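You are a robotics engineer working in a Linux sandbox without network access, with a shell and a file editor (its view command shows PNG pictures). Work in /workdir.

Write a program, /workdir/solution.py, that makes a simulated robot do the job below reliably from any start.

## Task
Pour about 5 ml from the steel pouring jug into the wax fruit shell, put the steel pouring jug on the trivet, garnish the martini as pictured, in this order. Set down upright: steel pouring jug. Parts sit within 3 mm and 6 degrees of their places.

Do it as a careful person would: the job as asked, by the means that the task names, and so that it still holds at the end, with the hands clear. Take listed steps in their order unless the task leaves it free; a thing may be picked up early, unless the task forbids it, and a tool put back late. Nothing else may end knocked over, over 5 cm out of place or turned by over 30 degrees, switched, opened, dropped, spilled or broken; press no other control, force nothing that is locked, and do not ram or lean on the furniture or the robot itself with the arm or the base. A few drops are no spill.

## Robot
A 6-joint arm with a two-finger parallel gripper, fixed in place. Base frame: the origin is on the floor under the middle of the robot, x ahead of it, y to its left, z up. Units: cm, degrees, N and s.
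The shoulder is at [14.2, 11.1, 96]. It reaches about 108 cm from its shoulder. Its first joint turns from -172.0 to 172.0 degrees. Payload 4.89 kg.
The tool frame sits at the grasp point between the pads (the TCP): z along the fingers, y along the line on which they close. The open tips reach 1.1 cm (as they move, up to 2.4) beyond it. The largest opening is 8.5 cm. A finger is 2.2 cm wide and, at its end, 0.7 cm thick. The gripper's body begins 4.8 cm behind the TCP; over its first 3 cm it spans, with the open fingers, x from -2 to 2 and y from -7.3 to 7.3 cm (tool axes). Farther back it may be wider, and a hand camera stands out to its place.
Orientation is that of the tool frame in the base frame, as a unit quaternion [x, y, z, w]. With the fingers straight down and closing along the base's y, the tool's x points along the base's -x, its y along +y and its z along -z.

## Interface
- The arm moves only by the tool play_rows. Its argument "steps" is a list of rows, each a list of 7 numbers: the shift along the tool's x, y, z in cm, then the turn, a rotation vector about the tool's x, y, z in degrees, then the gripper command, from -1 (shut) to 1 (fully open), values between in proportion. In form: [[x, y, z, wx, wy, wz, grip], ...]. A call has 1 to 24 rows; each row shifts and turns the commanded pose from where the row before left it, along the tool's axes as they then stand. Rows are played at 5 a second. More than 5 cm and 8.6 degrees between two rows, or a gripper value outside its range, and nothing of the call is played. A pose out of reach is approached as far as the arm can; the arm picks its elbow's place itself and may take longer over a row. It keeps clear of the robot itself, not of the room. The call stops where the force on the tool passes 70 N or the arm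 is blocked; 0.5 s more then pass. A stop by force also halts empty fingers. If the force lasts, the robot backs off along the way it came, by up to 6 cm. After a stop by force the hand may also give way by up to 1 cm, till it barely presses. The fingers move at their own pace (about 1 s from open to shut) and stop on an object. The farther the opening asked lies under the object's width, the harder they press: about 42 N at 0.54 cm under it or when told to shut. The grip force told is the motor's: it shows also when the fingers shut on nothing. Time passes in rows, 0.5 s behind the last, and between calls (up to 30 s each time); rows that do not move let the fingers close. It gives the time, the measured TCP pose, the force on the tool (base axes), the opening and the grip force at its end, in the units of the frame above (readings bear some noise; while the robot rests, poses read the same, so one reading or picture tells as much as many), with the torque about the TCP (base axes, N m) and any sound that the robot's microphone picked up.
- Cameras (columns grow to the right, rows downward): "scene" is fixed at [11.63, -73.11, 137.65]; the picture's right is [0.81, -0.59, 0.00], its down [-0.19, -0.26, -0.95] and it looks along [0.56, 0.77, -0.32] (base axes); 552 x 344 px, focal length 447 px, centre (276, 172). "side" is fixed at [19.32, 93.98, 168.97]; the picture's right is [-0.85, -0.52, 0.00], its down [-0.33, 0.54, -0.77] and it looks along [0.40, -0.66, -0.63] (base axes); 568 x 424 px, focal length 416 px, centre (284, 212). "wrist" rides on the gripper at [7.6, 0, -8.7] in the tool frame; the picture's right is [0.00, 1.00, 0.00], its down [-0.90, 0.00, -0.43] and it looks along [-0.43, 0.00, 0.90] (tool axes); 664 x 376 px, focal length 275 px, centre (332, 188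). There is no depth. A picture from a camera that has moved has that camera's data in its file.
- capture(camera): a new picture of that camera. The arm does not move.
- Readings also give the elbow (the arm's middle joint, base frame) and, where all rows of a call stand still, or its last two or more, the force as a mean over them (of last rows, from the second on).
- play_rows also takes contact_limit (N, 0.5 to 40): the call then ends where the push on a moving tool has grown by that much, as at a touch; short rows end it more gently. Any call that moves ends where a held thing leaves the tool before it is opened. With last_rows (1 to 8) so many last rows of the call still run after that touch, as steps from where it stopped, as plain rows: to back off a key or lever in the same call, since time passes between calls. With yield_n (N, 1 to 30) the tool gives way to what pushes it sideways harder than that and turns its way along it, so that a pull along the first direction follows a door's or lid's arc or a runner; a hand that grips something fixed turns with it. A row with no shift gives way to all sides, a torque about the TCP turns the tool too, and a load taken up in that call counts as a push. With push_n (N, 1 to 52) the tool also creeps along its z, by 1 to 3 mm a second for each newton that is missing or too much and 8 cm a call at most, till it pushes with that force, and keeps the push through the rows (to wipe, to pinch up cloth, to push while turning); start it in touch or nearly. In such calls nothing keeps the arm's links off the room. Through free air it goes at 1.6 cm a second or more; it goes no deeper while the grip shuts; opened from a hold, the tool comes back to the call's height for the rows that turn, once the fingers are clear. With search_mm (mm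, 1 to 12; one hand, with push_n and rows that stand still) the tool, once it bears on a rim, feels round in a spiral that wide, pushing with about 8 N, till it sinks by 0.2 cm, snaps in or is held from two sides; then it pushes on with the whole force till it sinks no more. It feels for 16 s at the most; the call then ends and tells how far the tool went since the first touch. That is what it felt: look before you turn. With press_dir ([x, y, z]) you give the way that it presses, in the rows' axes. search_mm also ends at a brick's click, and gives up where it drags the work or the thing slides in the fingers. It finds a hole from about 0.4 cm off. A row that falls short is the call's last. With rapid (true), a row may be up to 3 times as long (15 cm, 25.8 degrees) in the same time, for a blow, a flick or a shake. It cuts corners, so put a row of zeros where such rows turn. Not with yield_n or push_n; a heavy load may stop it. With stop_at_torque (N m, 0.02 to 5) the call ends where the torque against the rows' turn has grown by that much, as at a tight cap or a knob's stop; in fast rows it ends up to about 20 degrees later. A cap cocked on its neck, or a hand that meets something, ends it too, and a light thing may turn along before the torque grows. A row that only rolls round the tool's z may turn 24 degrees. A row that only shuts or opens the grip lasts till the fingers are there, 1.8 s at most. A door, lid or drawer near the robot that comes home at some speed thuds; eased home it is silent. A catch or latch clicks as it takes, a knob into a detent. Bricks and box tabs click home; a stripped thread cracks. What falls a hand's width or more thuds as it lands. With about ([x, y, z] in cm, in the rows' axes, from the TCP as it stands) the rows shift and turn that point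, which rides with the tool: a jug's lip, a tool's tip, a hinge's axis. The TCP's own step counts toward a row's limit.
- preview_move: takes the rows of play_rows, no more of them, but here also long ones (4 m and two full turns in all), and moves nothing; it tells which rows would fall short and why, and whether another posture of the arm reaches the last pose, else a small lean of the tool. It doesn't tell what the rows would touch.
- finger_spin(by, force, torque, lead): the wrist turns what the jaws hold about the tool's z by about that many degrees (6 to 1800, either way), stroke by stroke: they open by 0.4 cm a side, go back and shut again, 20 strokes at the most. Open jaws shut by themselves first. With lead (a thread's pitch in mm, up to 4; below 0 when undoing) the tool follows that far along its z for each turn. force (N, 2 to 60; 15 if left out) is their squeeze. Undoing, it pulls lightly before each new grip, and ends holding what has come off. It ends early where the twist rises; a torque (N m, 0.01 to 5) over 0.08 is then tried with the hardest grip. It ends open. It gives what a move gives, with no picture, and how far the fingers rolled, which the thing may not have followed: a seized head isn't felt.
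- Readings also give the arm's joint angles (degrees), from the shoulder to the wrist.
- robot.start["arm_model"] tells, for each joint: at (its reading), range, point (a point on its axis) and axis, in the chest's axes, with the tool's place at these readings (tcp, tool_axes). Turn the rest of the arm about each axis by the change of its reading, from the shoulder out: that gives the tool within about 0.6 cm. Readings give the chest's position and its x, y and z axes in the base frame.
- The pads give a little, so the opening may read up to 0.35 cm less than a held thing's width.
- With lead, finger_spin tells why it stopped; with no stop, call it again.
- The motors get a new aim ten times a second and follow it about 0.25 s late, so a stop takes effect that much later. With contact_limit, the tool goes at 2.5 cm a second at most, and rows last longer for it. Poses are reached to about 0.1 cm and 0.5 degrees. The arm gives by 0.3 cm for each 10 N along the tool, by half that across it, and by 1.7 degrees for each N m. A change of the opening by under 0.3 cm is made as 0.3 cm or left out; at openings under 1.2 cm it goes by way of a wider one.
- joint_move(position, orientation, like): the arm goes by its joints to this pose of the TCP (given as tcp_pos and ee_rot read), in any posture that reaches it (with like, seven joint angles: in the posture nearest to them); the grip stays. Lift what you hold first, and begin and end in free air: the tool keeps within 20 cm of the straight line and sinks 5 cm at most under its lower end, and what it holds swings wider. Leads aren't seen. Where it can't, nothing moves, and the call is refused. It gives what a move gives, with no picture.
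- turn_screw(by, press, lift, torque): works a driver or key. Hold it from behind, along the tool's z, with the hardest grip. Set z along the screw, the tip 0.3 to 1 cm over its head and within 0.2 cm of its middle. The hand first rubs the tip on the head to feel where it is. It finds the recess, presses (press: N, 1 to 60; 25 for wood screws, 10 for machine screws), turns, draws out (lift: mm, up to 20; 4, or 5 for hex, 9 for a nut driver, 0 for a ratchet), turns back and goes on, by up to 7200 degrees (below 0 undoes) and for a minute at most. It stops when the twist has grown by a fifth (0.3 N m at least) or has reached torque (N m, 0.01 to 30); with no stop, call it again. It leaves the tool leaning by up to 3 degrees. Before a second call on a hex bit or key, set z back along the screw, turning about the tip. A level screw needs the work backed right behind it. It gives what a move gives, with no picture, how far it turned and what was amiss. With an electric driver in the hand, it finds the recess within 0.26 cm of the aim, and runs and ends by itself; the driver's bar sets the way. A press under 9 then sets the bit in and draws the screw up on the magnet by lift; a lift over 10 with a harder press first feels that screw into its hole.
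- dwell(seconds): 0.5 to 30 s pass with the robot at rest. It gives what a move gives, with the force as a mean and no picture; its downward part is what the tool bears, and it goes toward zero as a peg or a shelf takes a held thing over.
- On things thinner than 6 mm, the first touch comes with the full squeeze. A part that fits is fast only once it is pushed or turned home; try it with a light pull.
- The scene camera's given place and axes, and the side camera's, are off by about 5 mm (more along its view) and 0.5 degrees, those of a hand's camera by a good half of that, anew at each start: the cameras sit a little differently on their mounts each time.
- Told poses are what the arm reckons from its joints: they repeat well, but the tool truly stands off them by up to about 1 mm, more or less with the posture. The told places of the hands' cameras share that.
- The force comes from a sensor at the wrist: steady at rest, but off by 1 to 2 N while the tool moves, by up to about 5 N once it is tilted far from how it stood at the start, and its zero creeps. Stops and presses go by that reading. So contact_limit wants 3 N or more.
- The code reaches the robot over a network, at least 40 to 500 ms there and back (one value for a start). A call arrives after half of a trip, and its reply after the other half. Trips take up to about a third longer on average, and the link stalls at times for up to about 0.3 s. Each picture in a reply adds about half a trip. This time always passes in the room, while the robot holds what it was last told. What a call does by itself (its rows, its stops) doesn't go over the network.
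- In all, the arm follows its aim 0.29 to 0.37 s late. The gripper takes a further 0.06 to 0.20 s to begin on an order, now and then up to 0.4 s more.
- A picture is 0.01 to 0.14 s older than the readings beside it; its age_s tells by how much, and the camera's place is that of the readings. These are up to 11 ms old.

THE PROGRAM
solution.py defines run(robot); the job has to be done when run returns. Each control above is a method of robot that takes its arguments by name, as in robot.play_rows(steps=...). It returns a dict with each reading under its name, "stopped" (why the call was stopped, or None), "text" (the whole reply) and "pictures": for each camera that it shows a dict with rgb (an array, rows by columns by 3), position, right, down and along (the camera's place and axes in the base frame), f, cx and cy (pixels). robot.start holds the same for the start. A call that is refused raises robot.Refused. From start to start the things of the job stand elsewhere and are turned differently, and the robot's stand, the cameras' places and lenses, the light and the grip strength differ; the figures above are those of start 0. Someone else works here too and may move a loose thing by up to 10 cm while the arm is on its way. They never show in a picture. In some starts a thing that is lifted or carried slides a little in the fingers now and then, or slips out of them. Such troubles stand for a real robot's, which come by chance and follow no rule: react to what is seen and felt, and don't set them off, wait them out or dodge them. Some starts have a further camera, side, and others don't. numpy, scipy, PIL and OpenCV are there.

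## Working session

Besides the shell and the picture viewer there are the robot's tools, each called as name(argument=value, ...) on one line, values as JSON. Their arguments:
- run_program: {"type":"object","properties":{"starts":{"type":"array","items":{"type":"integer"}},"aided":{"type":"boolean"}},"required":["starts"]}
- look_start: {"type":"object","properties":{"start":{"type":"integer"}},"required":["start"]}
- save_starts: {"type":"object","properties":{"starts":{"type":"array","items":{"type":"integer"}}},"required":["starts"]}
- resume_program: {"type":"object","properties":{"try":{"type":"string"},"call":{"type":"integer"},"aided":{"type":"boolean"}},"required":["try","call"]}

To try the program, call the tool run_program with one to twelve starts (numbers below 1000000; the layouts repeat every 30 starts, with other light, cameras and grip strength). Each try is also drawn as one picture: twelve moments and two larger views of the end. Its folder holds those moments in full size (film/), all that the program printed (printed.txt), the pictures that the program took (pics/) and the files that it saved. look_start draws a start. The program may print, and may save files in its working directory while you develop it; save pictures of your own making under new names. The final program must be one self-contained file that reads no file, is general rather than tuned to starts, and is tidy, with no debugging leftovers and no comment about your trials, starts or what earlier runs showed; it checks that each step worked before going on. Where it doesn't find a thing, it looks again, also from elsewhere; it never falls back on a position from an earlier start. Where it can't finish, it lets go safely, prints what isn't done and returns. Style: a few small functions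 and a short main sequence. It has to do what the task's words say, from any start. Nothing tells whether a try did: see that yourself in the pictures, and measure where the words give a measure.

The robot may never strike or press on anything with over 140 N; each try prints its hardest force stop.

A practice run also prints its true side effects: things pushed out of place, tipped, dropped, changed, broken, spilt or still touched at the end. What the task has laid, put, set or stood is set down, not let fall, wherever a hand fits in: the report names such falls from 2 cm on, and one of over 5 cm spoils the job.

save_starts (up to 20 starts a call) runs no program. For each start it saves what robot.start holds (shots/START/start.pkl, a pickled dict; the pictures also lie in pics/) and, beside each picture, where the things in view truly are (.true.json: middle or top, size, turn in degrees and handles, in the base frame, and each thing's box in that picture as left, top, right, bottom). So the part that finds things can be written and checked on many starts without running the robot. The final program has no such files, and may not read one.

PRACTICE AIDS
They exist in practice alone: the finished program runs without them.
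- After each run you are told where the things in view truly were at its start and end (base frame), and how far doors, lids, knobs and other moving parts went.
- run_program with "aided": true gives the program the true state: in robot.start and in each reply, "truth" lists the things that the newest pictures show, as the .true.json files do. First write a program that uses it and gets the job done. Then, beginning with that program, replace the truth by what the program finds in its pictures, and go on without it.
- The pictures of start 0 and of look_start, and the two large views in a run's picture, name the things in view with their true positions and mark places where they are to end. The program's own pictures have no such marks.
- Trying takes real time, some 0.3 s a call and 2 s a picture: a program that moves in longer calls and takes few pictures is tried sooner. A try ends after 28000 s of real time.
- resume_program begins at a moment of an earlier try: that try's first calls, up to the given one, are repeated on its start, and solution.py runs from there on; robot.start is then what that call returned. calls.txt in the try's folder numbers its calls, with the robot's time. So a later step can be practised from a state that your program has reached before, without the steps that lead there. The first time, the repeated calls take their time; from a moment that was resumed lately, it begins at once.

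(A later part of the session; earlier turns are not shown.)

```bash
cd /workdir && cat src/60_place.py src/70_pour.py src/80_main.py dev/spy.py
```

```text
# ---------------------------------------------------------------- picking and placing

@dataclass
class Seat:
    thing: Thing
    base: Thing
    mouth: np.ndarray       # the thing's pose on the base as it begins to enter
    depth: float
    period: int = 15        # the turn after which it sits the same
    askew: float = 0.       # the cost of setting it down at other turns; 0 if it doesn't go in then

    def pose(self, yaw=0., height=0.):
        """The thing's pose at a height over its seat."""
        return self.base.pose @ self.mouth @ turn(Z, yaw) @ shift(z=height - self.depth)

    def yaws(self):
        misses = {yaw: abs(wrap(yaw, self.period)) for yaw in ALL_ROUND}
        return [(self.askew * (miss > 0) * (1 + miss / 90), yaw) for yaw, miss in misses.items() if self.askew or not miss]


ON_TRIVET = Seat(jug, trivet, shift(z=TRIVET_TOP), 0)
GARNISH = [Seat(martini, board, shift(-6, 1, BOARD_TOP), .3, 360, 3),
           Seat(shot, board, shift(6, 3, BOARD_TOP), .5),
           Seat(swirl, shot, shift(z=WICK_TOP), 2.7),
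           Seat(blossom, board, shift(.9, -4.1, BOARD_TOP), 1.1, 60, .3),
           Seat(sign, board, shift(7.6, -4.2, BOARD_TOP), 1., 180),
           Seat(straw, martini, shift(-1.2, 2.8, MARTINI_TOP), 1.2),
           Seat(lime, martini, shift(-2.5, -1, MARTINI_TOP) @ turn(Z, 90), .7, 180),
           Seat(shell, martini, shift(2.4, 0, MARTINI_TOP), .5, 360, .2)]
PADS = shift(z=.5)
PACE = {jug: .7, shell: .5, martini: .7}


def back_off(thing):
    return shift(z=-max(4., 1.3 * thing.size))


def gap_for(width):
    return width + (1.2 if width > 2 else 1.7)


def access(thing, *without):
    """A measure of how freely the hand gets at a thing by a grip: below 0 if it doesn't."""
    hard, soft = Space(placed(thing)), Space(placed(thing, board, garnish_board, *without), 0)

    def room(T, width):
        poses = T, T @ back_off(thing), shift(z=3) @ T
        if any(hard.room(P, opening) < .08 for P, opening in [(T, width), *((P, gap_for(width)) for P in poses)]):
            return -1.
        return min(soft.room(P, gap_for(width)) for P in poses)
    return room


def plan(arm, seat):
    """The grip on a thing and its turn in the seat that suit the hand best."""
    thing, options = seat.thing, []
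    at_start, at_seat = access(thing), access(thing, seat.base)
    for cost, grip, width in thing.grips:
        A = thing.pose @ grip
        room = at_start(A, width)
        for yaw_cost, yaw in seat.yaws() if room > 0 else ():
            way = effort(arm.aim, A) + 1.5 * effort(A, seat.pose(yaw) @ grip)
            options.append((cost + yaw_cost + way + 6 * abs(A[2, 1]), room, grip, width, yaw))
    choice, least = None, np.inf
    for cost, room, grip, width, yaw in sorted(options, key=lambda option: option[0]):
        if cost < least:
            room = min(room, at_seat(seat.pose(yaw) @ grip, width), 1.5)
            if room > 0 and cost + 1.5 * (1.5 - room) < least:
                choice, least = (grip, width, yaw), cost + 1.5 * (1.5 - room)
    if choice is None:
        raise Trouble(f"no way to get hold of the {thing.name}")
    log("plan", thing.name, least, step_of(inv(FINGERS_DOWN) @ choice[0]), choice[1:])
    return choice


def pick(arm, thing, grip, width):
    arm.grip(gap_for(width))
    refit(thing, views_on_arrival(arm, thing.pose @ grip @ back_off(thing)))
    if not arm.move(thing.pose @ grip, .4, contact_limit=6):
        arm.move(arm.aim @ back_off(thing), .4)
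        raise Trouble(f"the hand met something on its way to the {thing.name}")
    landing = step_of(inv(thing.pose @ grip) @ arm.tool)
    arm.grip(width - .6)
    log("gripped", thing.name, landing, arm.opening, arm.reading["gripper_force"], arm.reading["force"])
    arm.held, arm.hold, arm.origin = thing, inv(grip @ nudge(landing * [1, 0, 1, 0, 1, 0])), thing.pose
    if not -.6 < arm.opening - width < .5 or arm.reading["gripper_force"] < 8:
        let_go(arm)
        raise Trouble(f"the fingers missed the {thing.name}")
    thing.pose = None
    if not arm.move(shift(z=thing.sunk + 2.5) @ arm.aim, .25):
        raise Trouble(f"the {thing.name} did not come up")
    log("lifted", arm.opening, arm.reading["gripper_force"], arm.reading["force"])
    arm.look()


def let_go(arm):
    thing, arm.held = arm.held, None
    thing.pose = arm.tool @ arm.hold
    arm.grip(gap_for(arm.opening))
    arm.move(arm.aim @ back_off(thing), .4)


def lower(arm, T):
    """Creep down to a pose till something bears. Gives the height left."""
    arm.play(line(arm.aim, T, .022), contact_limit=4)
    return arm.tool[2, 3] - T[2, 3]


def insert(arm, seat, yaw):
    """Carry the held thing to its seat and lower it in, trying round the spot if it lands on the rim."""
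    thing, pace = seat.thing, PACE.get(seat.thing, 1.)

    def tool(height):
        return seat.pose(yaw, height) @ inv(arm.hold)
    if seat.depth:
        refit(seat.base, views_on_arrival(arm, tool(seat.depth + 2.5), pace))
    else:
        arm.travel(tool(2.5), pace)
    for offset in np.vstack([[0, 0, 0], ring(.17, n=6), ring(.33, n=12)]):
        if not arm.move(pose(offset) @ tool(seat.depth + .6), .25):
            raise Trouble(f"the arm was stopped: {arm.reading['stopped']}")
        left = lower(arm, pose(offset) @ tool(-.4)) - .4
        log("lowered", thing.name, offset[:2], "left", left, (arm.tool - tool(0))[:2, 3], arm.reading["force"], arm.reading["torque"], arm.reading["stopped"])
        if left < max(.17, seat.depth * .35) or not seat.depth:
            arm.look()
            return let_go(arm)
        arm.move(shift(z=seat.depth + .6 - left) @ arm.aim, .25)
    raise Trouble(f"the {thing.name} does not go in")


def put_back(arm):
    """Set down what the hand holds where it was taken from."""
    if arm.held and arm.reading["gripper_force"] > 8 and arm.opening > .05:
        T = arm.origin @ inv(arm.hold)
        arm.travel(shift(z=arm.held.sunk + 2.5) @ T, PACE.get(arm.held, 1.))
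        lower(arm, shift(z=-.5) @ T)
    if arm.held:
        let_go(arm)


def is_seated(seat, views):
    if np.linalg.norm(seat.thing.centre() - apply(seat.pose(), seat.thing.middle)) > 1.5:
        return False
    refit(seat.base, views)
    D = inv(seat.pose()) @ seat.thing.pose
    log("seated", seat.thing.name, D[:3, 3], tilt_of(D), wrap(bearing(D[:, 0]), seat.period))
    return np.linalg.norm(D[:3, 3]) < .3 and tilt_of(D) < 6 and (seat.askew < 1 or abs(wrap(bearing(D[:, 0]), seat.period)) < 4)


def assemble(arm, seat):
    """Bring a thing to its seat and see that it sits there."""
    for _ in range(3):
        if is_seated(seat, locate(arm, seat.thing)):
            return
        grip, width, yaw = plan(arm, seat)
        pick(arm, seat.thing, grip, width)
        insert(arm, seat, yaw)
    raise Trouble(f"the {seat.thing.name} does not sit right")


def stand_up(arm, thing):
    """Stand a fallen thing on the freest part of the table, where it is easy to take again."""
    if tilt_of(thing.pose) > 15 and locate(arm, thing):
        others = Space(placed(thing), 0)
        places = [(others.gap(np.r_[apply(trivet.pose, place + 3 * Z), 0][None]), place) for place in block((-27, -22), range(0, 40, 4), [0])]
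        seat = Seat(thing, trivet, pose(best(places)[0][1]), 0)
        grip, width, yaw = plan(arm, seat)
        pick(arm, thing, grip, width)
        insert(arm, seat, yaw)


# ---------------------------------------------------------------- pouring

LEVELS = np.arange(.35, 2.05, .02)
RADII = np.interp(LEVELS, (.35, .6, .9, 1.1, 1.5, 1.8, 2.05), (.4, .8, 1.08, 1.18, 1.3, 1.36, 1.41))
VOLUMES = np.cumsum(np.pi * RADII ** 2 * .02)
ENOUGH, READY_TILT, FIRST_TILT, LAST_TILT = 4.5, 68., 78.5, 92.


def fit_hold(arm, view, looks, slack, reaches=(7, 5, 3, 2, 2)):
    support, T = refine(moved(inv(PADS) @ arm.hold, looks), view.tool @ PADS, [view], slack, reaches)
    log("hold", support, step_of(inv(view.tool @ PADS) @ T))
    arm.hold = inv(view.tool) @ T @ inv(PADS) @ arm.hold


def wall_colours(view):
    """How yellow the shell's inner wall is, level by level, where the view shows it."""
    view = view.behind(view.tool @ view.hold, jug.looks[0][1])
    support, T = refine(shell.looks, shell.pose, [view], [.1, .1, .02, 0, 0, 0])
    if support < LEAST_SUPPORT * .7:
        raise Trouble(f"the {shell.name} is not where it was")
    wall, eye = np.array([ring(r, z) for r, z in zip(RADII, LEVELS)]), apply(inv(T), view.camera[:3, 3])
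    mouth = wall + (eye - wall) * ((2.1 - wall[..., 2:]) / (eye[2] - wall[..., 2:]))
    uv = view.project(apply(T, wall))
    shown = (np.linalg.norm(mouth[..., :2], axis=-1) < 1.25) & (sample(view.free, uv) > .9)
    return np.where(shown, sample(view.shade("yellow", 1.2), uv), np.nan)


class Gauge:
    """Tells the wax in the shell (ml) by the level up to which its wall has turned yellow."""
    empty = None

    def read(self, view):
        colours = wall_colours(view)
        self.empty = np.nanmedian(colours) if self.empty is None else self.empty
        votes = np.cumsum(np.nansum(np.tanh((colours - self.empty - .12) / .06), axis=1))
        return VOLUMES[votes.argmax()] if votes.max() > 10 else 0.


def over_shell(heading, side, tilt, above=0.):
    """The jug's pose with its lip over the shell, rolled so that the camera sees past it."""
    height = max(3.1, .8 + LIP[2] * np.cos(np.radians(tilt)) - .45 * np.sin(np.radians(tilt))) + above
    lip = shift(-.25 + (above > 0) * min(4, .7 * (height - 3.1)), side * .75, height)
    return pose(shell.pose[:3, 3]) @ turn(Z, heading) @ lip @ turn(Y, tilt) @ turn(Z, side * 18) @ pose(-LIP)


def plan_pour():
    """The grip on the jug's rim, the side it is on and the heading to pour in."""
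    obstacles, reach, options = space(jug), access(jug), []
    for (_, grip, width), side in zip(jug.grips, (1, -1)):
        load = carried(inv(grip), skin(jug.solids))
        for heading in ALL_ROUND if reach(jug.pose @ grip, width) > .3 else ():
            stages = (0, 2.5), (35, 2.5), (READY_TILT, 2.5), (FIRST_TILT - 3,), (86,)
            if all(obstacles.room(over_shell(heading, side, *stage) @ grip, width, load) > .3 for stage in stages):
                options.append((-abs(wrap(heading - bearing(shell.centre() - jug.centre()))), grip, width, side, heading))
    if not options:
        raise Trouble("no room to pour")
    return best(options)[0][1:]


def dribble(arm, tool, gauge):
    """Tip the jug in short nods, a little farther each time, till the shell holds enough."""
    tilt, poured = FIRST_TILT, gauge.read(arm.look())
    while poured < ENOUGH or gauge.read(arm.look()) < ENOUGH - .2:
        if tilt > LAST_TILT or not arm.play([tool(tilt - less) for less in [1.5] + [0] * 5 + [1.5] + [3] * 5]):
            raise Trouble("the pour was cut short")
        before, poured = poured, gauge.read(arm.look())
        log("nod", tilt, poured)
        tilt += .4 if poured == 0 else .1 * (poured - before) + .2 * (poured - before < .4)


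def pour(arm, gauge):
    for thing in trivet, shell, jug:
        locate(arm, thing)
    grip, width, side, heading = plan_pour()
    pick(arm, jug, grip, width)
    fit_hold(arm, arm.look(), [jug.looks[0], ("yellow", [ring(4.95, .9)])], [.15, .05, .1, 1, 1.5, 2], (14, 10, 7, 5, 3, 2, 2))

    def tool(tilt, above=0.):
        return over_shell(heading, side, tilt, above) @ inv(arm.hold)

    def swing(start, end):
        return arm.play([tool(start + (end - start) * share, 2.5) for share in np.sin(np.linspace(0, np.pi / 2, 24)[1:]) ** 2])
    arm.travel(tool(0, 2.5), PACE[jug])
    try:
        swing(0, READY_TILT)
        view = arm.look()
        fit_hold(arm, view, jug.looks[:1], [.03, .02, .03, .3, .3, .3])
        wall_colours(view)
        arm.move(tool(FIRST_TILT - 3), .3)
        dribble(arm, tool, gauge)
    finally:
        arm.move(tool(READY_TILT, 2.5), .3)
        swing(READY_TILT, 0)


def park_jug(arm):
    if arm.held is not jug:
        return assemble(arm, ON_TRIVET)
    fit_hold(arm, arm.look(), [jug.looks[0], ("yellow", [ring(4.95, .9)])], [.15, .05, .1, 1, 1.5, 2])
    reach, grip = access(jug, trivet), inv(arm.hold)
    options = [(min(reach(ON_TRIVET.pose(yaw) @ grip, .6), 1.5) - effort(arm.aim, ON_TRIVET.pose(yaw) @ grip), yaw) for yaw in ALL_ROUND]
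    T = ON_TRIVET.pose(best(options)[0][1]) @ grip
    arm.travel(shift(z=3) @ T, PACE[jug])
    arm.move(shift(z=.8) @ T, .25)
    log("jug down", lower(arm, shift(z=-.6) @ T))
    let_go(arm)
    locate(arm, jug)


# ---------------------------------------------------------------- the job

def attempt(arm, step, *arguments):
    """Do a step, beginning it anew after trouble. Tells whether it was done."""
    for _ in range(3):
        try:
            step(arm, *arguments)
            return True
        except Trouble as trouble:
            print(trouble)
            put_back(arm)
    return False


def run(robot):
    arm = Arm(robot)
    attempt(arm, survey)
    attempt(arm, pour, Gauge())
    attempt(arm, park_jug)
    for thing in shot, swirl:
        attempt(arm, stand_up, thing)
    for seat in GARNISH:
        attempt(arm, assemble, seat)
    arm.travel(shift(45, 20, 125) @ FINGERS_DOWN)


import pickle,time,traceback,builtins
np.set_printoptions(precision=2,suppress=True,linewidth=250)
SPY=None
def log(*a):
    f=lambda x: '%.2f'%x if isinstance(x,(float,np.floating)) else str(np.round(np.array(x,float),2)) if isinstance(x,(list,tuple)) else str(x)
    builtins.print('%4.0f v%d c%d'%(SPY.t,SPY.n,SPY.calls),*map(f,a),file=open('log.txt','a'))
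def print(*a,**k):
    log('PRINT',*a); builtins.print('[%.0f]'%SPY.t,*a,**k)
class Spy:
    def __init__(s,robot):
        s.t=0; s.r=robot; s.start=robot.start; s.Refused=robot.Refused; s.truth={}; s.last=robot.start; s.note(robot.start); s.n=0; s.calls=0; s.arm=None
    def note(s,rep):
        s.t=rep.get('time_s',s.t+.4)
        for t in rep.get('truth',[]): s.truth[t['name']]=t
    def capture(s,camera):
        rep=s.r.capture(camera=camera); s.note(rep); s.n+=1; s.calls+=1; arm=s.arm
        tag='/'.join(f.name for f in traceback.extract_stack()[:-2] if f.name in globals() and f.name not in('run','_run','attempt','views_from'))
        extra=dict(mount=arm.mount,offset=arm.picture_offset,held=arm.held and arm.held.name,hold=arm.hold,poses={t.name:t.pose for t in THINGS})
        pickle.dump(dict(rep,t=s.t,tag=tag,last={k:v for k,v in s.last.items() if k not in('pictures','truth')},all=s.truth,**extra),open(f'v{s.n:03d}.pkl','wb'))
        return rep
    def __getattr__(s,name):
        def call(**kw):
            s.last=getattr(s.r,name)(**kw); s.note(s.last); s.calls+=1
            if s.last.get('stopped') and not 'contact_limit' in kw or 'sound' in s.last: log('STOP',s.last.get('stopped'),s.last.get('sound'),s.last.get('opening'),s.last.get('gripper_force'))
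            return s.last
        return call
_Arm=Arm
class Arm(_Arm):
    def __init__(s,robot):
        global SPY
        SPY=Spy(robot); SPY.arm=s; _Arm.__init__(s,SPY)
```

```bash
cd /workdir && cat dev/util.py dev/mock2.py dev/lg.py dev/h1.py dev/h2.py dev/h3.py; ls runs runs/017*; ls start0/pics
```

```text
import sys,pickle,glob,time,json,os
sys.path.insert(0,'/workdir/dev')
from mont import montage
from scipy.spatial.distance import cdist
for _f in sorted(glob.glob('/workdir/src/[1-8]*.py')): exec(open(_f).read())
np.set_printoptions(precision=3,suppress=True,linewidth=200)
def loadv(d,tag=None):
    V=[]
    for f in sorted(glob.glob(f'/workdir/runs/{d}/v*.pkl')):
        r=pickle.load(open(f,'rb')); c=r['pictures']['wrist']
        if tag and r['tag']!=tag: continue
        R=np.array([c['right'],c['down'],c['along']]).T; u,_,vt=np.linalg.svd(R)
        V.append(dict(C=pose(c['position'],u@vt),rgb=c['rgb'],r=r,tag=r['tag'],truth=r.get('all')))
    return V
def prj(C,P):
    q=apply(inv(C),P); return q[...,:2]/q[...,2:]*275+[331.5,187.5]
def ortho(v,T,xr,yr,k,D=np.eye(4)):
    x,y=np.meshgrid(np.arange(*xr,1/k),np.arange(yr[1],yr[0],-1/k))
    u=prj(v['C']@D,apply(T,np.dstack([x,y,0*x]))).astype(np.float32)
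    return cv2.remap(v['rgb'][...,::-1].copy(),u[...,0],u[...,1],cv2.INTER_CUBIC)
def grid(im,xr,yr,k,s=1):
    im=im.copy()
    for x in np.arange(np.ceil(xr[0]),xr[1],s):
        for y in np.arange(np.ceil(yr[0]),yr[1],s):
            cv2.circle(im,(int(round((x-xr[0])*k)),int(round((yr[1]-y)*k))),2 if x%5==0 and y%5==0 else 1,(0,0,255) if x==0 or y==0 else (0,255,0),-1)
    return im
def views_of(d,tag=None,mount=None):
    out=[]
    for v in loadv(d,tag):
        r=v['r']; L=r.get('last') or dict(tcp_pos=(v['C']@inv(MOUNT))[:3,3],opening=8.5); w=View(r['pictures']['wrist'],pose(L['tcp_pos'],told_tool(r['pictures']['wrist'])[:3,:3]),L['opening'],MOUNT if mount is None else mount); w.rgb=v['rgb']; w.truth=v['truth'] or {t['name']:t for t in r.get('truth',[])}; w.tag=v['tag']; out.append(w)
    return out
def vortho(v,T,xr,yr,k):
    x,y=np.meshgrid(np.arange(*xr,1/k),np.arange(yr[1],yr[0],-1/k))
    u=v.project(apply(T,np.dstack([x,y,0*x]))).astype(np.float32)
    return cv2.remap(v.rgb[...,::-1].copy(),u[...,0],u[...,1],cv2.INTER_CUBIC)
def overlay(v,T,looks,size=400,pad=1.25,dots=True):
    P=np.vstack([p for _,ps in looks for p in ps]); u=v.project(apply(T,P)); c=(u.max(0)+u.min(0))/2; k=size/max((u.max(0)-u.min(0)).max()*pad,40)
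    M=np.array([[-k,0,size/2+k*c[0]],[0,-k,size/2+k*c[1]]])
    im=cv2.warpAffine(v.rgb[...,::-1].copy(),M,(size,size),flags=cv2.INTER_CUBIC)
    im=(255*(im/255)**.8).astype(np.uint8)
    if dots:
      for _,sh,p,n,uv in edges(v,T,looks):
        o,cl=edge_offsets(v,sh,n,uv,2)
        for a,b,g in zip(uv,o,cl):
            cv2.circle(im,tuple((16*(M[:,:2]@a+M[:,2])).round().astype(int)),20,(0,255,0) if g>.4 and abs(b)<1 else (0,0,255),-1,cv2.LINE_AA,4)
    return im
def report(looks,T,V):
    for sh,ps in looks:
        A=[];b=[];w=[]
        for v in V:
            for _,s,p,n,uv in edges(v,T,[(sh,ps)]):
                o,cl=edge_offsets(v,s,n,uv,2.5); J=np.einsum('nk,nkj->nj',n,motion(lambda D:v.project(apply(T@D,p)))[...,:3])
                z=apply(inv(v.camera),apply(T,p))[:,2]
                A.append(np.c_[J,275/z]);b.append(o);w.append(cl)
        if not A: continue
        A,b,w=map(np.concatenate,(A,b,w)); x=np.zeros(4)
        for s in (2,1,.7,.5,.5):
            W=w/(1+((b-A@x)/s)**2)**2; x=np.linalg.solve(A.T*W@A+np.eye(4),A.T@(W*b))
        print('   ',sh,'at',ps[0].mean(0).round(2),'shift',x[:3],'grow %.3f'%x[3],'support %.2f'%np.mean(w*(abs(b-A@x)<1)),'rms %.2f'%np.sqrt(np.sum(W*(b-A@x)**2)/W.sum()))
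def rounded(a,b,r,z,c=(0,0)):
    p=ring(r,z,n=24); return p+np.sign(p*[1,1,0]+[1e-6,1e-6,0])*[a-r,b-r,0]+[*c,0]
def fitmodel(make,par,sets,slack,reaches=(6,5,4,3,3,2,2,2),pr=.3,fixed=()):
    """make(**par)->looks; sets: list of [T,views]; optimises par and poses (pieces keep vertex identity)"""
    names=[k for k in par if k not in fixed]; par=dict(par); p0=dict(par); T0=[s[0] for s in sets]
    for reach in reaches:
        L=make(**par); Ld=[make(**{**par,k:par[k]+.01}) for k in names]
        A=[];b=[];w=[]; n=len(names)+6*len(sets)
        for si,(T,V) in enumerate(sets):
            for v in V:
                for li,(sh,ps) in enumerate(L):
                    E=[e for e in edges(v,T,L) if e[0]==li]
                    if not E: continue
                    p,nr,uv=E[0][2:]
                    allp=np.vstack(ps); D=cdist(p,allp); idx=np.argsort(D,1)[:,:2]; wd=1/(np.take_along_axis(D,idx,1)+1e-6); wd/=wd.sum(1,keepdims=True)
                    J=np.zeros((len(p),n))
                    for j,l2 in enumerate(Ld):
                        dp=((np.vstack(l2[li][1])-allp)[idx]*wd[...,None]).sum(1)
                        J[:,j]=np.sum(nr*(v.project(apply(T,p+dp))-uv),1)*100
                    J[:,len(names)+6*si:len(names)+6*si+6]=np.einsum('nk,nkj->nj',nr,motion(lambda D:v.project(apply(T@D,p))))
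                    o,cl=edge_offsets(v,sh,nr,uv,reach); A.append(J);b.append(o);w.append(cl)
        A,b,w=map(np.concatenate,(A,b,w)); sl=[slack]*len(sets) if np.ndim(slack)==1 else slack
        prior=1/np.maximum(np.r_[[pr]*len(names),np.ravel(sl)],1e-4)**2
        sofar=np.r_[[par[k]-p0[k] for k in names],np.ravel([step_of(inv(a)@s[0]) for a,s in zip(T0,sets)])]; x=np.zeros(n)
        for s in reach*np.array([.8,.6,.4,.3,.3]):
            W=w/(1+((b-A@x)/s)**2)**2; x=np.linalg.solve(A.T*W@A+np.diag(prior),A.T@(W*b)-prior*sofar)
        for j,k in enumerate(names): par[k]+=x[j]
        for si,s in enumerate(sets): s[0]=s[0]@nudge(x[len(names)+6*si:][:6])
    print({k:round(float(v),3) for k,v in par.items()},'support %.2f'%np.mean(w*(abs(b-A@x)<1)))
    for a,s in zip(T0,sets): print('   ',step_of(inv(a)@s[0]))
    return par
def BOARD_(bx=-6,by=1,br=3.9,sx=6,sy=3,sr=1.93,hx=.9,hy=-4.1,hr=.25,lx=7.6,ly=-4.2,ll=2.63,lw=.21):
    return [('±brown',[rounded(12,7,1.5,1.8)]),('dark',[ring(br,1.8,(bx,by))]),('dark',[ring(sr,1.8,(sx,sy))]),('dark',[ring(hr,1.8,(hx,hy))]),('dark',[block((lx-ll,lx+ll),(ly-lw,ly+lw),[1.8])])]


def load(d,i):
    r=pickle.load(open(f'/workdir/runs/{d}/v{i:03d}.pkl','rb')); p=r['pictures']['wrist']
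    v=View(p,r['offset']@told_tool(p),r['last'].get('opening',8.5),r['mount']); v.rgb=p['rgb']; v.r=r; v.tag=r['tag']; v.i=i; v.truth=r['all']; return v
def loadall(d,pre=''):
    out=[]
    for f in sorted(glob.glob(f'/workdir/runs/{d}/v*.pkl')):
        r=pickle.load(open(f,'rb'))
        if 'wrist' in r['pictures'] and r['tag'].startswith(pre): out.append(load(d,int(f[-7:-4])))
    return out
log=lambda *a:None
BYNAME={t.name:t for t in THINGS}
def restore(v):
    for t in THINGS: t.pose=v.r['poses'][t.name]
_load=load
def load(d,i):
    v=_load(d,i); v.held=BYNAME.get(v.r['held']); v.hold=v.r['hold']; return v
def truepose(v,th):
    t=v.truth[th.name]; P=pose(t['centre'])@turn(Z,t['yaw'])@shift(z=-t['size'][2]/2)
    return P@shift(2.15) if th is jug else P@turn(Z,90) if th is lime else P
def draw(v,items,k=1,crop=None):
    im=cv2.resize((255*(v.rgb[...,::-1]/255)**.8).astype(np.uint8),None,fx=k,fy=k,interpolation=cv2.INTER_CUBIC)
    for T,looks,col in items:
        for _,sh,p,n,uv in edges(v,T,looks,4):
            for a in uv: cv2.circle(im,tuple((16*((a+.5)*k-.5)).round().astype(int)),14,col,-1,cv2.LINE_AA,4)
    if crop is not None: im=im[int(crop[1]*k):int(crop[3]*k),int(crop[0]*k):int(crop[2]*k)].copy()
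    cv2.putText(im,str(v.i),(5,18),0,.6,(0,0,255),2); return im
import sys,os,time,glob,traceback
sys.path.insert(0,'/workdir/dev')
from mock import *
def one(k,verbose=False):
    G={}
    for f in sorted(glob.glob('/workdir/src/[1-8]*.py')): exec(compile(open(f).read(),f,'exec'),G)
    g=type('g',(),{k:staticmethod(v) if callable(v) else v for k,v in G.items() if not k.startswith('__')})
    m=Mock(k,G); T={t['name']:t for t in m.start['truth']}; true={}
    for th in g.THINGS:
        t=T.get(th.name)
        if t and 'centre' in t and 'size' in t and th not in(g.leaflet,g.trivet,g.garnish_board):
            P=g.pose(t['centre'])@g.turn(g.Z,t['yaw'])@g.turn(g.Y,t['tilt'])@g.shift(z=-t['size'][2]/2)
            if th is g.jug: P=P@g.shift(2.15)
            if th is g.lime: P=P@g.turn(g.Z,90)
            if th is g.martini and t['tilt']>10: P=g.shift(z=.05+90-g.apply(P,np.vstack(th.pieces()))[:,2].min())@P
            true[th]=pickle.load(open('/workdir/dev/lying.pkl','rb')).get(k,{}).get(th.name,P)
    c=T['trivet'].get('top') or T['trivet']['centre']
    true[g.trivet]=g.shift(c[0],c[1],90); true[g.leaflet]=g.shift(c[0]-3,c[1]+63,90); true[g.garnish_board]=true[g.sign]@g.shift(-6.5,8.5,-.4)
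    true.setdefault(g.straw,true[g.sign]@g.shift(1.9,17,-.2))
    out=[]; 
    G['log']=lambda *a: (verbose and print(round(m.t),*a), a[0]=='plan' and out.append('%s:%.1f'%(a[1].split()[-1][:4] if 'candle' not in a[1] else a[1][:4],a[2])))
    G['print']=lambda *a: (lambda x: x in out or out.append(x))('!'+' '.join(map(str,a)).replace('no way to get hold of the','HOLD'))
    G['sweep']=lambda th,v,p,count=5:[(.8,true[th])]
    G['fit']=lambda th,v,reach=1:(.8,true[th])
    G['refit']=lambda th,v:None
    G['fit_hold']=lambda *a,**k:None; G['check_hold']=lambda *a,**k:None; G['wall_colours']=lambda *a:None; G['mount_by_pads']=lambda v:g.MOUNT
    def read(s,*a): s.n=getattr(s,'n',0)+1; return s.n*.8
    G['Gauge'].read=read
    def lower(arm,P,*a,**k): arm.move(g.shift(z=.4)@P); return .4
    G['lower']=lower
    lg=G['let_go']
    def let_go(arm):
        th=arm.held; true[th]=arm.tool@arm.hold; m.w=0; lg(arm)
    G['let_go']=let_go
    pk=G['pick']; m.w=0
    def pick(arm,th,grip,width,*a): m.w=width; pk(arm,th,grip,width,*a)
    G['pick']=pick
    rep=m.rep
    def rep2(stopped=None): m.o=max(m.o,m.w); return rep(stopped)
    m.rep=rep2
    pl=G['plan']; seen=set()
    def plan(arm,seat):
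        try: return pl(arm,seat)
        except G['Trouble']:
            th=seat.thing
            if th.name not in seen and os.environ.get('WHY'):
                seen.add(th.name); R=[]
                for c,Gp,w in th.grips:
                    A=th.pose@Gp
                    if abs(A[2,1])>.3: continue
                    r=[(g.Space(g.placed(th)).room(P,o),i,P,o) for i,(P,o) in enumerate([(A,w),(A,w+1.6),(A@g.back_off(th),w+1.6),(g.shift(z=3)@A,w+1.6)])]
                    R.append((min(r,key=lambda x:x[0]),Gp,w))
                (r,i,P,o),Gp,w=max(R,key=lambda x:x[0][0])
                who=min([(g.Space([(t.pose,t.solids)],0).room(P,o),t.name) for t in g.THINGS if t is not th and t.pose is not None]+[(g.Space([]).room(P,o),'table')])
                out.append('\n   WHY %s best %.2f stage %d %s seat %.2f tilt %d'%(th.name,r,i,who[1],max(g.access(th,seat.base)(seat.pose(y)@Gp,w) for _,y in seat.yaws()),g.tilt_of(Gp@g.FINGERS_DOWN)))
            raise
    G['plan']=plan
    rt=G['route']
    def route(A,B,o,load,ob,pace):
        r=rt(A,B,o,load,ob,pace)
        if r is None and verbose:
            print('NOROUTE',[f.name for f in traceback.extract_stack()[5:-1]],A[:3,3],g.joints(A),ob.room(A,o,load),B[:3,3],g.joints(B),ob.room(B,o,load)); raise SystemExit
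        return r
    G['route']=route
    t0=time.time()
    try: G['run'](m)
    except Exception: out.append(traceback.format_exc()[-600:])
    return 'start %d t %d pics %d cpu %d '%(k,m.t,m.pics,time.time()-t0)+' '.join(out)
if __name__=='__main__':
    np.set_printoptions(precision=2,suppress=True,linewidth=200)
    ks=[int(a) for a in sys.argv[1:] if a!='-v'] or range(30)
    if '-v' in sys.argv: print(one(ks[0],True))
    else:
        import multiprocessing as mp
        with mp.Pool(2) as p:
            for r in p.imap(one,ks): print(r,flush=True)
import sys,re
d=sys.argv[1]; t0,t1=(int(a) for a in sys.argv[2:4]); skip=sys.argv[4].split(',') if len(sys.argv)>4 else []
N={'steel pouring jug':'jug','wax fruit shell':'shell','martini candle':'martini','shot glass candle':'shot','wax cream swirl':'swirl','wax jasmine blossom':'blossom','name sign':'sign','wax lime slice':'lime','striped wax straw':'straw','serving board':'board'}
pk=[]
def flush():
    global pk
    if pk: print('     pecks',' '.join(pk)); pk=[]
for l in open(f'/workdir/runs/{d}/log.txt'):
    w=l.split()
    if not t0<=int(w[0])<=t1 or w[3] in skip: continue
    for a,b in N.items(): l=l.replace(a,b)
    l=re.sub(r' stopped in row.*| row \d+:.*','',l.strip()) if w[3]=='lowered' else l.strip()
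    l=re.sub(r' +',' ',l).replace('[ ','[').replace(' ]',']').replace('0.','.').replace('1.0 ','1 ') if 0 else re.sub(r'(?<![0-9])0\.(?=[0-9])','.',re.sub(r' +',' ',l).replace('[ ','[').replace(' ]',']'))
    if w[3]=='lowered' and '[0. 0.] left' not in l: pk.append(l.split('left ')[1].split()[0]); continue
    flush(); print(l[:170])
flush()
exec(open('dev/util.py').read())
d=sys.argv[1]; ims=[]
for i in map(int,sys.argv[2].split(',')):
    v=load(d,i); n=load(d,i+1); items=[]
    if v.held: items.append((v.tool@v.hold,looks_from(v.held,v.tool@v.hold,v),(0,255,255)))
    seat=[s for s in GARNISH if s.thing is v.held]
    for b in ([seat[0].base] if seat else [BYNAME[x] for x in BYNAME if len(sys.argv)>5 and sys.argv[5] in x]): items.append((n.r['poses'][b.name] if n.r['poses'][b.name] is not None else v.r['poses'][b.name],b.looks,(0,255,0)))
    ims.append(draw(v,items,float(sys.argv[4])))
montage(ims,int(sys.argv[3]),'dev/m.png',1)
exec(open('dev/util.py').read())
np.set_printoptions(precision=2,suppress=True)
d=sys.argv[1]; i0,i1=int(sys.argv[2]),int(sys.argv[3])
for name in sys.argv[4:]:
  th=[t for t in THINGS if name in t.name][0]; last=None
  for i in range(i0,i1+1):
    r=pickle.load(open(f'runs/{d}/v{i:03d}.pkl','rb')); p=r['pictures']['wrist']; tool=r['offset']@told_tool(p)
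    t={x['name']:x for x in r.get('truth',[])}.get(th.name) or r['all'].get(th.name); fresh=th.name in [x['name'] for x in r.get('truth',[])]
    held=r['held']==th.name; P=tool@r['hold'] if held else r['poses'][th.name]
    if P is None or t is None or not fresh: continue
    c=apply(P,[-2.15*(th is jug),0,t['size'][2]/2]); s='%s true %s yaw %d tilt %d | err %s tilt %.1f yaw %.1f'%('H' if held else ' ',t['centre'],t['yaw'],t['tilt'],c-t['centre'],tilt_of(P),wrap(bearing(P[:,0])-t['yaw']))
    if s!=last: print(i,name,s)
    last=s
exec(open('dev/util.py').read())
for d in sys.argv[1:]:
    cur=None; print('\n'+d,end='')
    for f in sorted(glob.glob(f'runs/{d}/v*.pkl')):
        r=pickle.load(open(f,'rb')); th=BYNAME.get(r['held'])
        if th is None: cur=None; continue
        t={x['name']:x for x in r.get('truth',[])}.get(th.name)
        if not t: continue
        tool=r['offset']@told_tool(r['pictures']['wrist']); P=tool@r['hold']
        e=apply(inv(tool),t['centre']); 
        if th is jug: e=e
        if cur is None: cur=e; print(' |',f[-7:-4],th.name.split()[-2][:4],end=''); last=e
        if np.linalg.norm(e-last)>.17: print(' [%s %s tilt %d/%.0f]'%(f[-7:-4],(e-cur).round(1),t['tilt'],tilt_of(P)),end=''); last=e
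runs:
003_start2
004_start24
005_start24
006_start11
006_start26
006_start4
006_start5
007_start19
007_start24
008_start28
009_start14
009_start28
010_start28
011_start0
011_start14
011_start28
011_start5
012_start0
012_start14
012_start19
012_start28
012_start5
013_start0
013_start14
013_start19
013_start28
013_start5
014_start0
014_start14
014_start19
014_start28
014_start5
015_start0
015_start14
015_start19
015_start28
015_start5
016_start10
016_start12
016_start17
016_start20
016_start23
016_start25
016_start26
016_start3
016_start4
016_start5
016_start7
016_start9
017_start0
017_start12
017_start4
017_start5

runs/017_start0:
calls.txt
film
film.png
log.txt
pics
printed.txt
solution.py
v001.pkl
v002.pkl
v003.pkl
v004.pkl
v005.pkl
v006.pkl
v007.pkl
v008.pkl
v009.pkl
v010.pkl
v011.pkl
v012.pkl
v013.pkl
v014.pkl
v015.pkl
v016.pkl
v017.pkl
v018.pkl
v019.pkl
v020.pkl
v021.pkl
v022.pkl
v023.pkl
v024.pkl
v025.pkl
v026.pkl
v027.pkl
v028.pkl
v029.pkl
v030.pkl
v031.pkl
v032.pkl
v033.pkl
v034.pkl
v035.pkl
v036.pkl
v037.pkl
v038.pkl
v039.pkl
v040.pkl
v041.pkl
v042.pkl
v043.pkl
v044.pkl
v045.pkl
v046.pkl
v047.pkl
v048.pkl
v049.pkl
v050.pkl
v051.pkl
v052.pkl
v053.pkl
v054.pkl
v055.pkl
v056.pkl
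v057.pkl
v058.pkl
v059.pkl
v060.pkl
v061.pkl
v062.pkl
v063.pkl
v064.pkl
v065.pkl
v066.pkl
v067.pkl
v068.pkl
v069.pkl
v070.pkl
v071.pkl
v072.pkl
v073.pkl
v074.pkl
v075.pkl
v076.pkl
v077.pkl
v078.pkl
v079.pkl
v080.pkl
v081.pkl
v082.pkl
v083.pkl
v084.pkl
v085.pkl
v086.pkl
v087.pkl
v088.pkl
v089.pkl
v090.pkl
v091.pkl
v092.pkl
v093.pkl
v094.pkl
v095.pkl
v096.pkl
v097.pkl
v098.pkl
v099.pkl
v100.pkl
v101.pkl
v102.pkl
v103.pkl
v104.pkl
v105.pkl
v106.pkl
v107.pkl
v108.pkl
v109.pkl
v110.pkl
v111.pkl
v112.pkl
v113.pkl
v114.pkl
v115.pkl
v116.pkl
v117.pkl
v118.pkl
v119.pkl
v120.pkl
v121.pkl
v122.pkl
v123.pkl
v124.pkl
v125.pkl
v126.pkl
v127.pkl
v128.pkl
v129.pkl
v130.pkl
v131.pkl
v132.pkl
v133.pkl
v134.pkl
v135.pkl
v136.pkl
v137.pkl
v138.pkl
v139.pkl
v140.pkl
v141.pkl
v142.pkl
v143.pkl
v144.pkl
v145.pkl
v146.pkl
v147.pkl
v148.pkl
v149.pkl
v150.pkl
v151.pkl
v152.pkl
v153.pkl
v154.pkl
v155.pkl
v156.pkl
v157.pkl
v158.pkl
v159.pkl
v160.pkl
v161.pkl
v162.pkl
v163.pkl
v164.pkl
v165.pkl
v166.pkl
v167.pkl
v168.pkl
v169.pkl
v170.pkl
v171.pkl
v172.pkl
v173.pkl
v174.pkl
v175.pkl
v176.pkl
v177.pkl
v178.pkl
v179.pkl
v180.pkl
v181.pkl
v182.pkl
v183.pkl
v184.pkl
v185.pkl
v186.pkl
v187.pkl
v188.pkl
v189.pkl
v190.pkl
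v191.pkl
v192.pkl
v193.pkl
v194.pkl
v195.pkl
v196.pkl
v197.pkl
v198.pkl
v199.pkl
v200.pkl
v201.pkl
v202.pkl
v203.pkl
v204.pkl
v205.pkl
v206.pkl
v207.pkl
v208.pkl
v209.pkl
v210.pkl
v211.pkl
v212.pkl
v213.pkl
v214.pkl
v215.pkl
v216.pkl
v217.pkl
v218.pkl
v219.pkl
v220.pkl
v221.pkl
v222.pkl
v223.pkl
v224.pkl
v225.pkl
v226.pkl
v227.pkl
v228.pkl
v229.pkl
v230.pkl
v231.pkl
v232.pkl
v233.pkl
v234.pkl
v235.pkl
v236.pkl
v237.pkl
v238.pkl
v239.pkl
v240.pkl
v241.pkl
v242.pkl
v243.pkl
v244.pkl
v245.pkl
v246.pkl
v247.pkl
v248.pkl
v249.pkl
v250.pkl
v251.pkl
v252.pkl
v253.pkl
v254.pkl
v255.pkl
v256.pkl
v257.pkl
v258.pkl
v259.pkl
v260.pkl

runs/017_start12:
calls.txt
film
film.png
log.txt
pics
printed.txt
solution.py
v001.pkl
v002.pkl
v003.pkl
v004.pkl
v005.pkl
v006.pkl
v007.pkl
v008.pkl
v009.pkl
v010.pkl
v011.pkl
v012.pkl
v013.pkl
v014.pkl
v015.pkl
v016.pkl
v017.pkl
v018.pkl
v019.pkl
v020.pkl
v021.pkl
v022.pkl
v023.pkl
v024.pkl
v025.pkl
v026.pkl
v027.pkl
v028.pkl
v029.pkl
v030.pkl
v031.pkl
v032.pkl
v033.pkl
v034.pkl
v035.pkl
v036.pkl
v037.pkl
v038.pkl
v039.pkl
v040.pkl
v041.pkl
v042.pkl
v043.pkl
v044.pkl
v045.pkl
v046.pkl
v047.pkl
v048.pkl
v049.pkl
v050.pkl
v051.pkl
v052.pkl
v053.pkl
v054.pkl
v055.pkl
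v056.pkl
v057.pkl
v058.pkl
v059.pkl
v060.pkl
v061.pkl
v062.pkl
v063.pkl
v064.pkl
v065.pkl
v066.pkl
v067.pkl
v068.pkl
v069.pkl
v070.pkl
v071.pkl
v072.pkl
v073.pkl
v074.pkl
v075.pkl
v076.pkl
v077.pkl
v078.pkl
v079.pkl
v080.pkl
v081.pkl
v082.pkl
v083.pkl
v084.pkl
v085.pkl
v086.pkl
v087.pkl
v088.pkl
v089.pkl
v090.pkl
v091.pkl
v092.pkl
v093.pkl
v094.pkl
v095.pkl
v096.pkl
v097.pkl
v098.pkl
v099.pkl
v100.pkl
v101.pkl
v102.pkl
v103.pkl
v104.pkl
v105.pkl
v106.pkl
v107.pkl
v108.pkl
v109.pkl
v110.pkl
v111.pkl
v112.pkl
v113.pkl
v114.pkl
v115.pkl
v116.pkl
v117.pkl
v118.pkl
v119.pkl
v120.pkl
v121.pkl
v122.pkl
v123.pkl
v124.pkl
v125.pkl
v126.pkl
v127.pkl
v128.pkl
v129.pkl
v130.pkl
v131.pkl
v132.pkl
v133.pkl
v134.pkl
v135.pkl
v136.pkl
v137.pkl
v138.pkl
v139.pkl
v140.pkl
v141.pkl
v142.pkl
v143.pkl
v144.pkl
v145.pkl
v146.pkl
v147.pkl
v148.pkl
v149.pkl
v150.pkl
v151.pkl
v152.pkl
v153.pkl
v154.pkl
v155.pkl
v156.pkl
v157.pkl
v158.pkl
v159.pkl
v160.pkl
v161.pkl
v162.pkl
v163.pkl
v164.pkl
v165.pkl
v166.pkl
v167.pkl
v168.pkl
v169.pkl
v170.pkl
v171.pkl
v172.pkl
v173.pkl
v174.pkl
v175.pkl
v176.pkl
v177.pkl
v178.pkl
v179.pkl
v180.pkl
v181.pkl
v182.pkl
v183.pkl
v184.pkl
v185.pkl
v186.pkl
v187.pkl
v188.pkl
v189.pkl
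v190.pkl
v191.pkl
v192.pkl
v193.pkl
v194.pkl
v195.pkl
v196.pkl
v197.pkl
v198.pkl
v199.pkl
v200.pkl
v201.pkl
v202.pkl
v203.pkl
v204.pkl
v205.pkl
v206.pkl
v207.pkl
v208.pkl
v209.pkl
v210.pkl
v211.pkl
v212.pkl
v213.pkl
v214.pkl
v215.pkl
v216.pkl
v217.pkl
v218.pkl
v219.pkl
v220.pkl
v221.pkl
v222.pkl
v223.pkl
v224.pkl
v225.pkl
v226.pkl
v227.pkl
v228.pkl
v229.pkl
v230.pkl
v231.pkl
v232.pkl
v233.pkl
v234.pkl
v235.pkl
v236.pkl
v237.pkl
v238.pkl
v239.pkl
v240.pkl
v241.pkl
v242.pkl
v243.pkl
v244.pkl
v245.pkl
v246.pkl
v247.pkl
v248.pkl
v249.pkl
v250.pkl
v251.pkl
v252.pkl
v253.pkl
v254.pkl
v255.pkl
v256.pkl
v257.pkl
v258.pkl
v259.pkl
v260.pkl
v261.pkl
v262.pkl
v263.pkl
v264.pkl
v265.pkl
v266.pkl
v267.pkl
v268.pkl
v269.pkl
v270.pkl
v271.pkl
v272.pkl
v273.pkl
v274.pkl
v275.pkl
v276.pkl
v277.pkl
v278.pkl
v279.pkl
v280.pkl
v281.pkl
v282.pkl
v283.pkl
v284.pkl
v285.pkl
v286.pkl
v287.pkl
v288.pkl
v289.pkl
v290.pkl
v291.pkl
v292.pkl
v293.pkl
v294.pkl
v295.pkl
v296.pkl
v297.pkl
v298.pkl
v299.pkl
v300.pkl
v301.pkl
v302.pkl
v303.pkl
v304.pkl
v305.pkl
v306.pkl
v307.pkl
v308.pkl
v309.pkl
v310.pkl
v311.pkl
v312.pkl
v313.pkl
v314.pkl
v315.pkl
v316.pkl
v317.pkl
v318.pkl
v319.pkl
v320.pkl
v321.pkl
v322.pkl
v323.pkl
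v324.pkl
v325.pkl
v326.pkl
v327.pkl
v328.pkl
v329.pkl
v330.pkl
v331.pkl
v332.pkl
v333.pkl
v334.pkl
v335.pkl
v336.pkl
v337.pkl
v338.pkl
v339.pkl
v340.pkl
v341.pkl
v342.pkl
v343.pkl
v344.pkl
v345.pkl
v346.pkl
v347.pkl
v348.pkl
v349.pkl
v350.pkl
v351.pkl

runs/017_start4:
calls.txt
film
film.png
log.txt
pics
printed.txt
solution.py
v001.pkl
v002.pkl
v003.pkl
v004.pkl
v005.pkl
v006.pkl
v007.pkl
v008.pkl
v009.pkl
v010.pkl
v011.pkl
v012.pkl
v013.pkl
v014.pkl
v015.pkl
v016.pkl
v017.pkl
v018.pkl
v019.pkl
v020.pkl
v021.pkl
v022.pkl
v023.pkl
v024.pkl
v025.pkl
v026.pkl
v027.pkl
v028.pkl
v029.pkl
v030.pkl
v031.pkl
v032.pkl
v033.pkl
v034.pkl
v035.pkl
v036.pkl
v037.pkl
v038.pkl
v039.pkl
v040.pkl
v041.pkl
v042.pkl
v043.pkl
v044.pkl
v045.pkl
v046.pkl
v047.pkl
v048.pkl
v049.pkl
v050.pkl
v051.pkl
v052.pkl
v053.pkl
v054.pkl
v055.pkl
v056.pkl
v057.pkl
v058.pkl
v059.pkl
v060.pkl
v061.pkl
v062.pkl
v063.pkl
v064.pkl
v065.pkl
v066.pkl
v067.pkl
v068.pkl
v069.pkl
v070.pkl
v071.pkl
v072.pkl
v073.pkl
v074.pkl
v075.pkl
v076.pkl
v077.pkl
v078.pkl
v079.pkl
v080.pkl
v081.pkl
v082.pkl
v083.pkl
v084.pkl
v085.pkl
v086.pkl
v087.pkl
v088.pkl
v089.pkl
v090.pkl
v091.pkl
v092.pkl
v093.pkl
v094.pkl
v095.pkl
v096.pkl
v097.pkl
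v098.pkl
v099.pkl
v100.pkl
v101.pkl
v102.pkl
v103.pkl
v104.pkl
v105.pkl
v106.pkl
v107.pkl
v108.pkl
v109.pkl
v110.pkl
v111.pkl
v112.pkl
v113.pkl
v114.pkl
v115.pkl
v116.pkl
v117.pkl
v118.pkl
v119.pkl
v120.pkl
v121.pkl
v122.pkl
v123.pkl
v124.pkl
v125.pkl
v126.pkl
v127.pkl
v128.pkl
v129.pkl
v130.pkl
v131.pkl
v132.pkl
v133.pkl
v134.pkl
v135.pkl
v136.pkl
v137.pkl
v138.pkl
v139.pkl
v140.pkl
v141.pkl
v142.pkl
v143.pkl
v144.pkl
v145.pkl
v146.pkl
v147.pkl
v148.pkl
v149.pkl
v150.pkl
v151.pkl
v152.pkl
v153.pkl
v154.pkl
v155.pkl
v156.pkl
v157.pkl
v158.pkl
v159.pkl
v160.pkl
v161.pkl
v162.pkl
v163.pkl
v164.pkl
v165.pkl
v166.pkl
v167.pkl
v168.pkl
v169.pkl
v170.pkl
v171.pkl
v172.pkl
v173.pkl
v174.pkl
v175.pkl
v176.pkl
v177.pkl
v178.pkl
v179.pkl
v180.pkl
v181.pkl
v182.pkl
v183.pkl
v184.pkl
v185.pkl
v186.pkl
v187.pkl
v188.pkl
v189.pkl
v190.pkl
v191.pkl
v192.pkl
v193.pkl
v194.pkl
v195.pkl
v196.pkl
v197.pkl
v198.pkl
v199.pkl
v200.pkl
v201.pkl
v202.pkl
v203.pkl
v204.pkl
v205.pkl
v206.pkl
v207.pkl
v208.pkl
v209.pkl
v210.pkl
v211.pkl
v212.pkl
v213.pkl
v214.pkl
v215.pkl
v216.pkl
v217.pkl
v218.pkl
v219.pkl
v220.pkl
v221.pkl
v222.pkl
v223.pkl
v224.pkl
v225.pkl
v226.pkl
v227.pkl
v228.pkl
v229.pkl
v230.pkl
v231.pkl
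v232.pkl
v233.pkl
v234.pkl
v235.pkl
v236.pkl
v237.pkl
v238.pkl
v239.pkl
v240.pkl
v241.pkl
v242.pkl
v243.pkl
v244.pkl
v245.pkl
v246.pkl
v247.pkl
v248.pkl
v249.pkl
v250.pkl
v251.pkl
v252.pkl
v253.pkl
v254.pkl
v255.pkl
v256.pkl
v257.pkl
v258.pkl
v259.pkl
v260.pkl
v261.pkl
v262.pkl
v263.pkl
v264.pkl
v265.pkl
v266.pkl
v267.pkl
v268.pkl
v269.pkl
v270.pkl
v271.pkl
v272.pkl
v273.pkl
v274.pkl
v275.pkl
v276.pkl
v277.pkl
v278.pkl
v279.pkl
v280.pkl

runs/017_start5:
calls.txt
film
film.png
log.txt
pics
printed.txt
solution.py
v001.pkl
v002.pkl
v003.pkl
v004.pkl
v005.pkl
v006.pkl
v007.pkl
v008.pkl
v009.pkl
v010.pkl
v011.pkl
v012.pkl
v013.pkl
v014.pkl
v015.pkl
v016.pkl
v017.pkl
v018.pkl
v019.pkl
v020.pkl
v021.pkl
v022.pkl
v023.pkl
v024.pkl
v025.pkl
v026.pkl
v027.pkl
v028.pkl
v029.pkl
v030.pkl
v031.pkl
v032.pkl
v033.pkl
v034.pkl
v035.pkl
v036.pkl
v037.pkl
v038.pkl
v039.pkl
v040.pkl
v041.pkl
v042.pkl
v043.pkl
v044.pkl
v045.pkl
v046.pkl
v047.pkl
v048.pkl
v049.pkl
v050.pkl
v051.pkl
v052.pkl
v053.pkl
v054.pkl
v055.pkl
v056.pkl
v057.pkl
v058.pkl
v059.pkl
v060.pkl
v061.pkl
v062.pkl
v063.pkl
v064.pkl
v065.pkl
v066.pkl
v067.pkl
v068.pkl
v069.pkl
v070.pkl
v071.pkl
v072.pkl
v073.pkl
v074.pkl
v075.pkl
v076.pkl
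v077.pkl
v078.pkl
v079.pkl
v080.pkl
v081.pkl
v082.pkl
v083.pkl
v084.pkl
v085.pkl
v086.pkl
v087.pkl
v088.pkl
v089.pkl
v090.pkl
v091.pkl
v092.pkl
v093.pkl
v094.pkl
v095.pkl
v096.pkl
v097.pkl
v098.pkl
v099.pkl
v100.pkl
v101.pkl
v102.pkl
v103.pkl
v104.pkl
v105.pkl
v106.pkl
v107.pkl
v108.pkl
v109.pkl
v110.pkl
v111.pkl
v112.pkl
v113.pkl
v114.pkl
v115.pkl
v116.pkl
v117.pkl
v118.pkl
v119.pkl
v120.pkl
v121.pkl
v122.pkl
v123.pkl
v124.pkl
v125.pkl
v126.pkl
v127.pkl
v128.pkl
v129.pkl
v130.pkl
v131.pkl
v132.pkl
v133.pkl
v134.pkl
v135.pkl
v136.pkl
v137.pkl
v138.pkl
v139.pkl
v140.pkl
v141.pkl
v142.pkl
v143.pkl
v144.pkl
v145.pkl
v146.pkl
v147.pkl
v148.pkl
v149.pkl
v150.pkl
v151.pkl
v152.pkl
v153.pkl
v154.pkl
v155.pkl
v156.pkl
v157.pkl
v158.pkl
v159.pkl
v160.pkl
v161.pkl
v162.pkl
v163.pkl
v164.pkl
v165.pkl
v166.pkl
v167.pkl
v168.pkl
v169.pkl
v170.pkl
v171.pkl
v172.pkl
v173.pkl
v174.pkl
v175.pkl
v176.pkl
v177.pkl
v178.pkl
v179.pkl
v180.pkl
v181.pkl
v182.pkl
v183.pkl
v184.pkl
v185.pkl
v186.pkl
v187.pkl
v188.pkl
v189.pkl
v190.pkl
v191.pkl
v192.pkl
v193.pkl
v194.pkl
v195.pkl
v196.pkl
v197.pkl
v198.pkl
v199.pkl
v200.pkl
v201.pkl
v202.pkl
v203.pkl
v204.pkl
v205.pkl
v206.pkl
v207.pkl
v208.pkl
v209.pkl
v210.pkl
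v211.pkl
v212.pkl
v213.pkl
v214.pkl
v215.pkl
v216.pkl
v217.pkl
v218.pkl
v219.pkl
v220.pkl
v221.pkl
v222.pkl
v223.pkl
v224.pkl
v225.pkl
v226.pkl
v227.pkl
v228.pkl
v229.pkl
v230.pkl
v231.pkl
v232.pkl
v233.pkl
v234.pkl
v235.pkl
v236.pkl
v237.pkl
v238.pkl
v239.pkl
v240.pkl
v241.pkl
v242.pkl
v243.pkl
v244.pkl
v245.pkl
v246.pkl
v247.pkl
v248.pkl
v249.pkl
v250.pkl
v251.pkl
v252.pkl
v253.pkl
v254.pkl
v255.pkl
v256.pkl
v257.pkl
v258.pkl
v259.pkl
v260.pkl
v261.pkl
v262.pkl
v263.pkl
v264.pkl
v265.pkl
v266.pkl
v267.pkl
v268.pkl
v269.pkl
v270.pkl
v271.pkl
v272.pkl
v273.pkl
v274.pkl
v275.pkl
v276.pkl
v277.pkl
v278.pkl
v279.pkl
v280.pkl
v281.pkl
v282.pkl
v283.pkl
v284.pkl
v285.pkl
v286.pkl
v287.pkl
v288.pkl
v289.pkl
v290.pkl
v291.pkl
v292.pkl
v293.pkl
v294.pkl
v295.pkl
v296.pkl
v297.pkl
v298.pkl
v299.pkl
v300.pkl
v301.pkl
v302.pkl
v303.pkl
v304.pkl
v305.pkl
v306.pkl
v307.pkl
v308.pkl
v309.pkl
v310.pkl
v311.pkl
000_scene.json
000_scene.png
000_side.json
000_side.png
000_wrist.json
000_wrist.png
```

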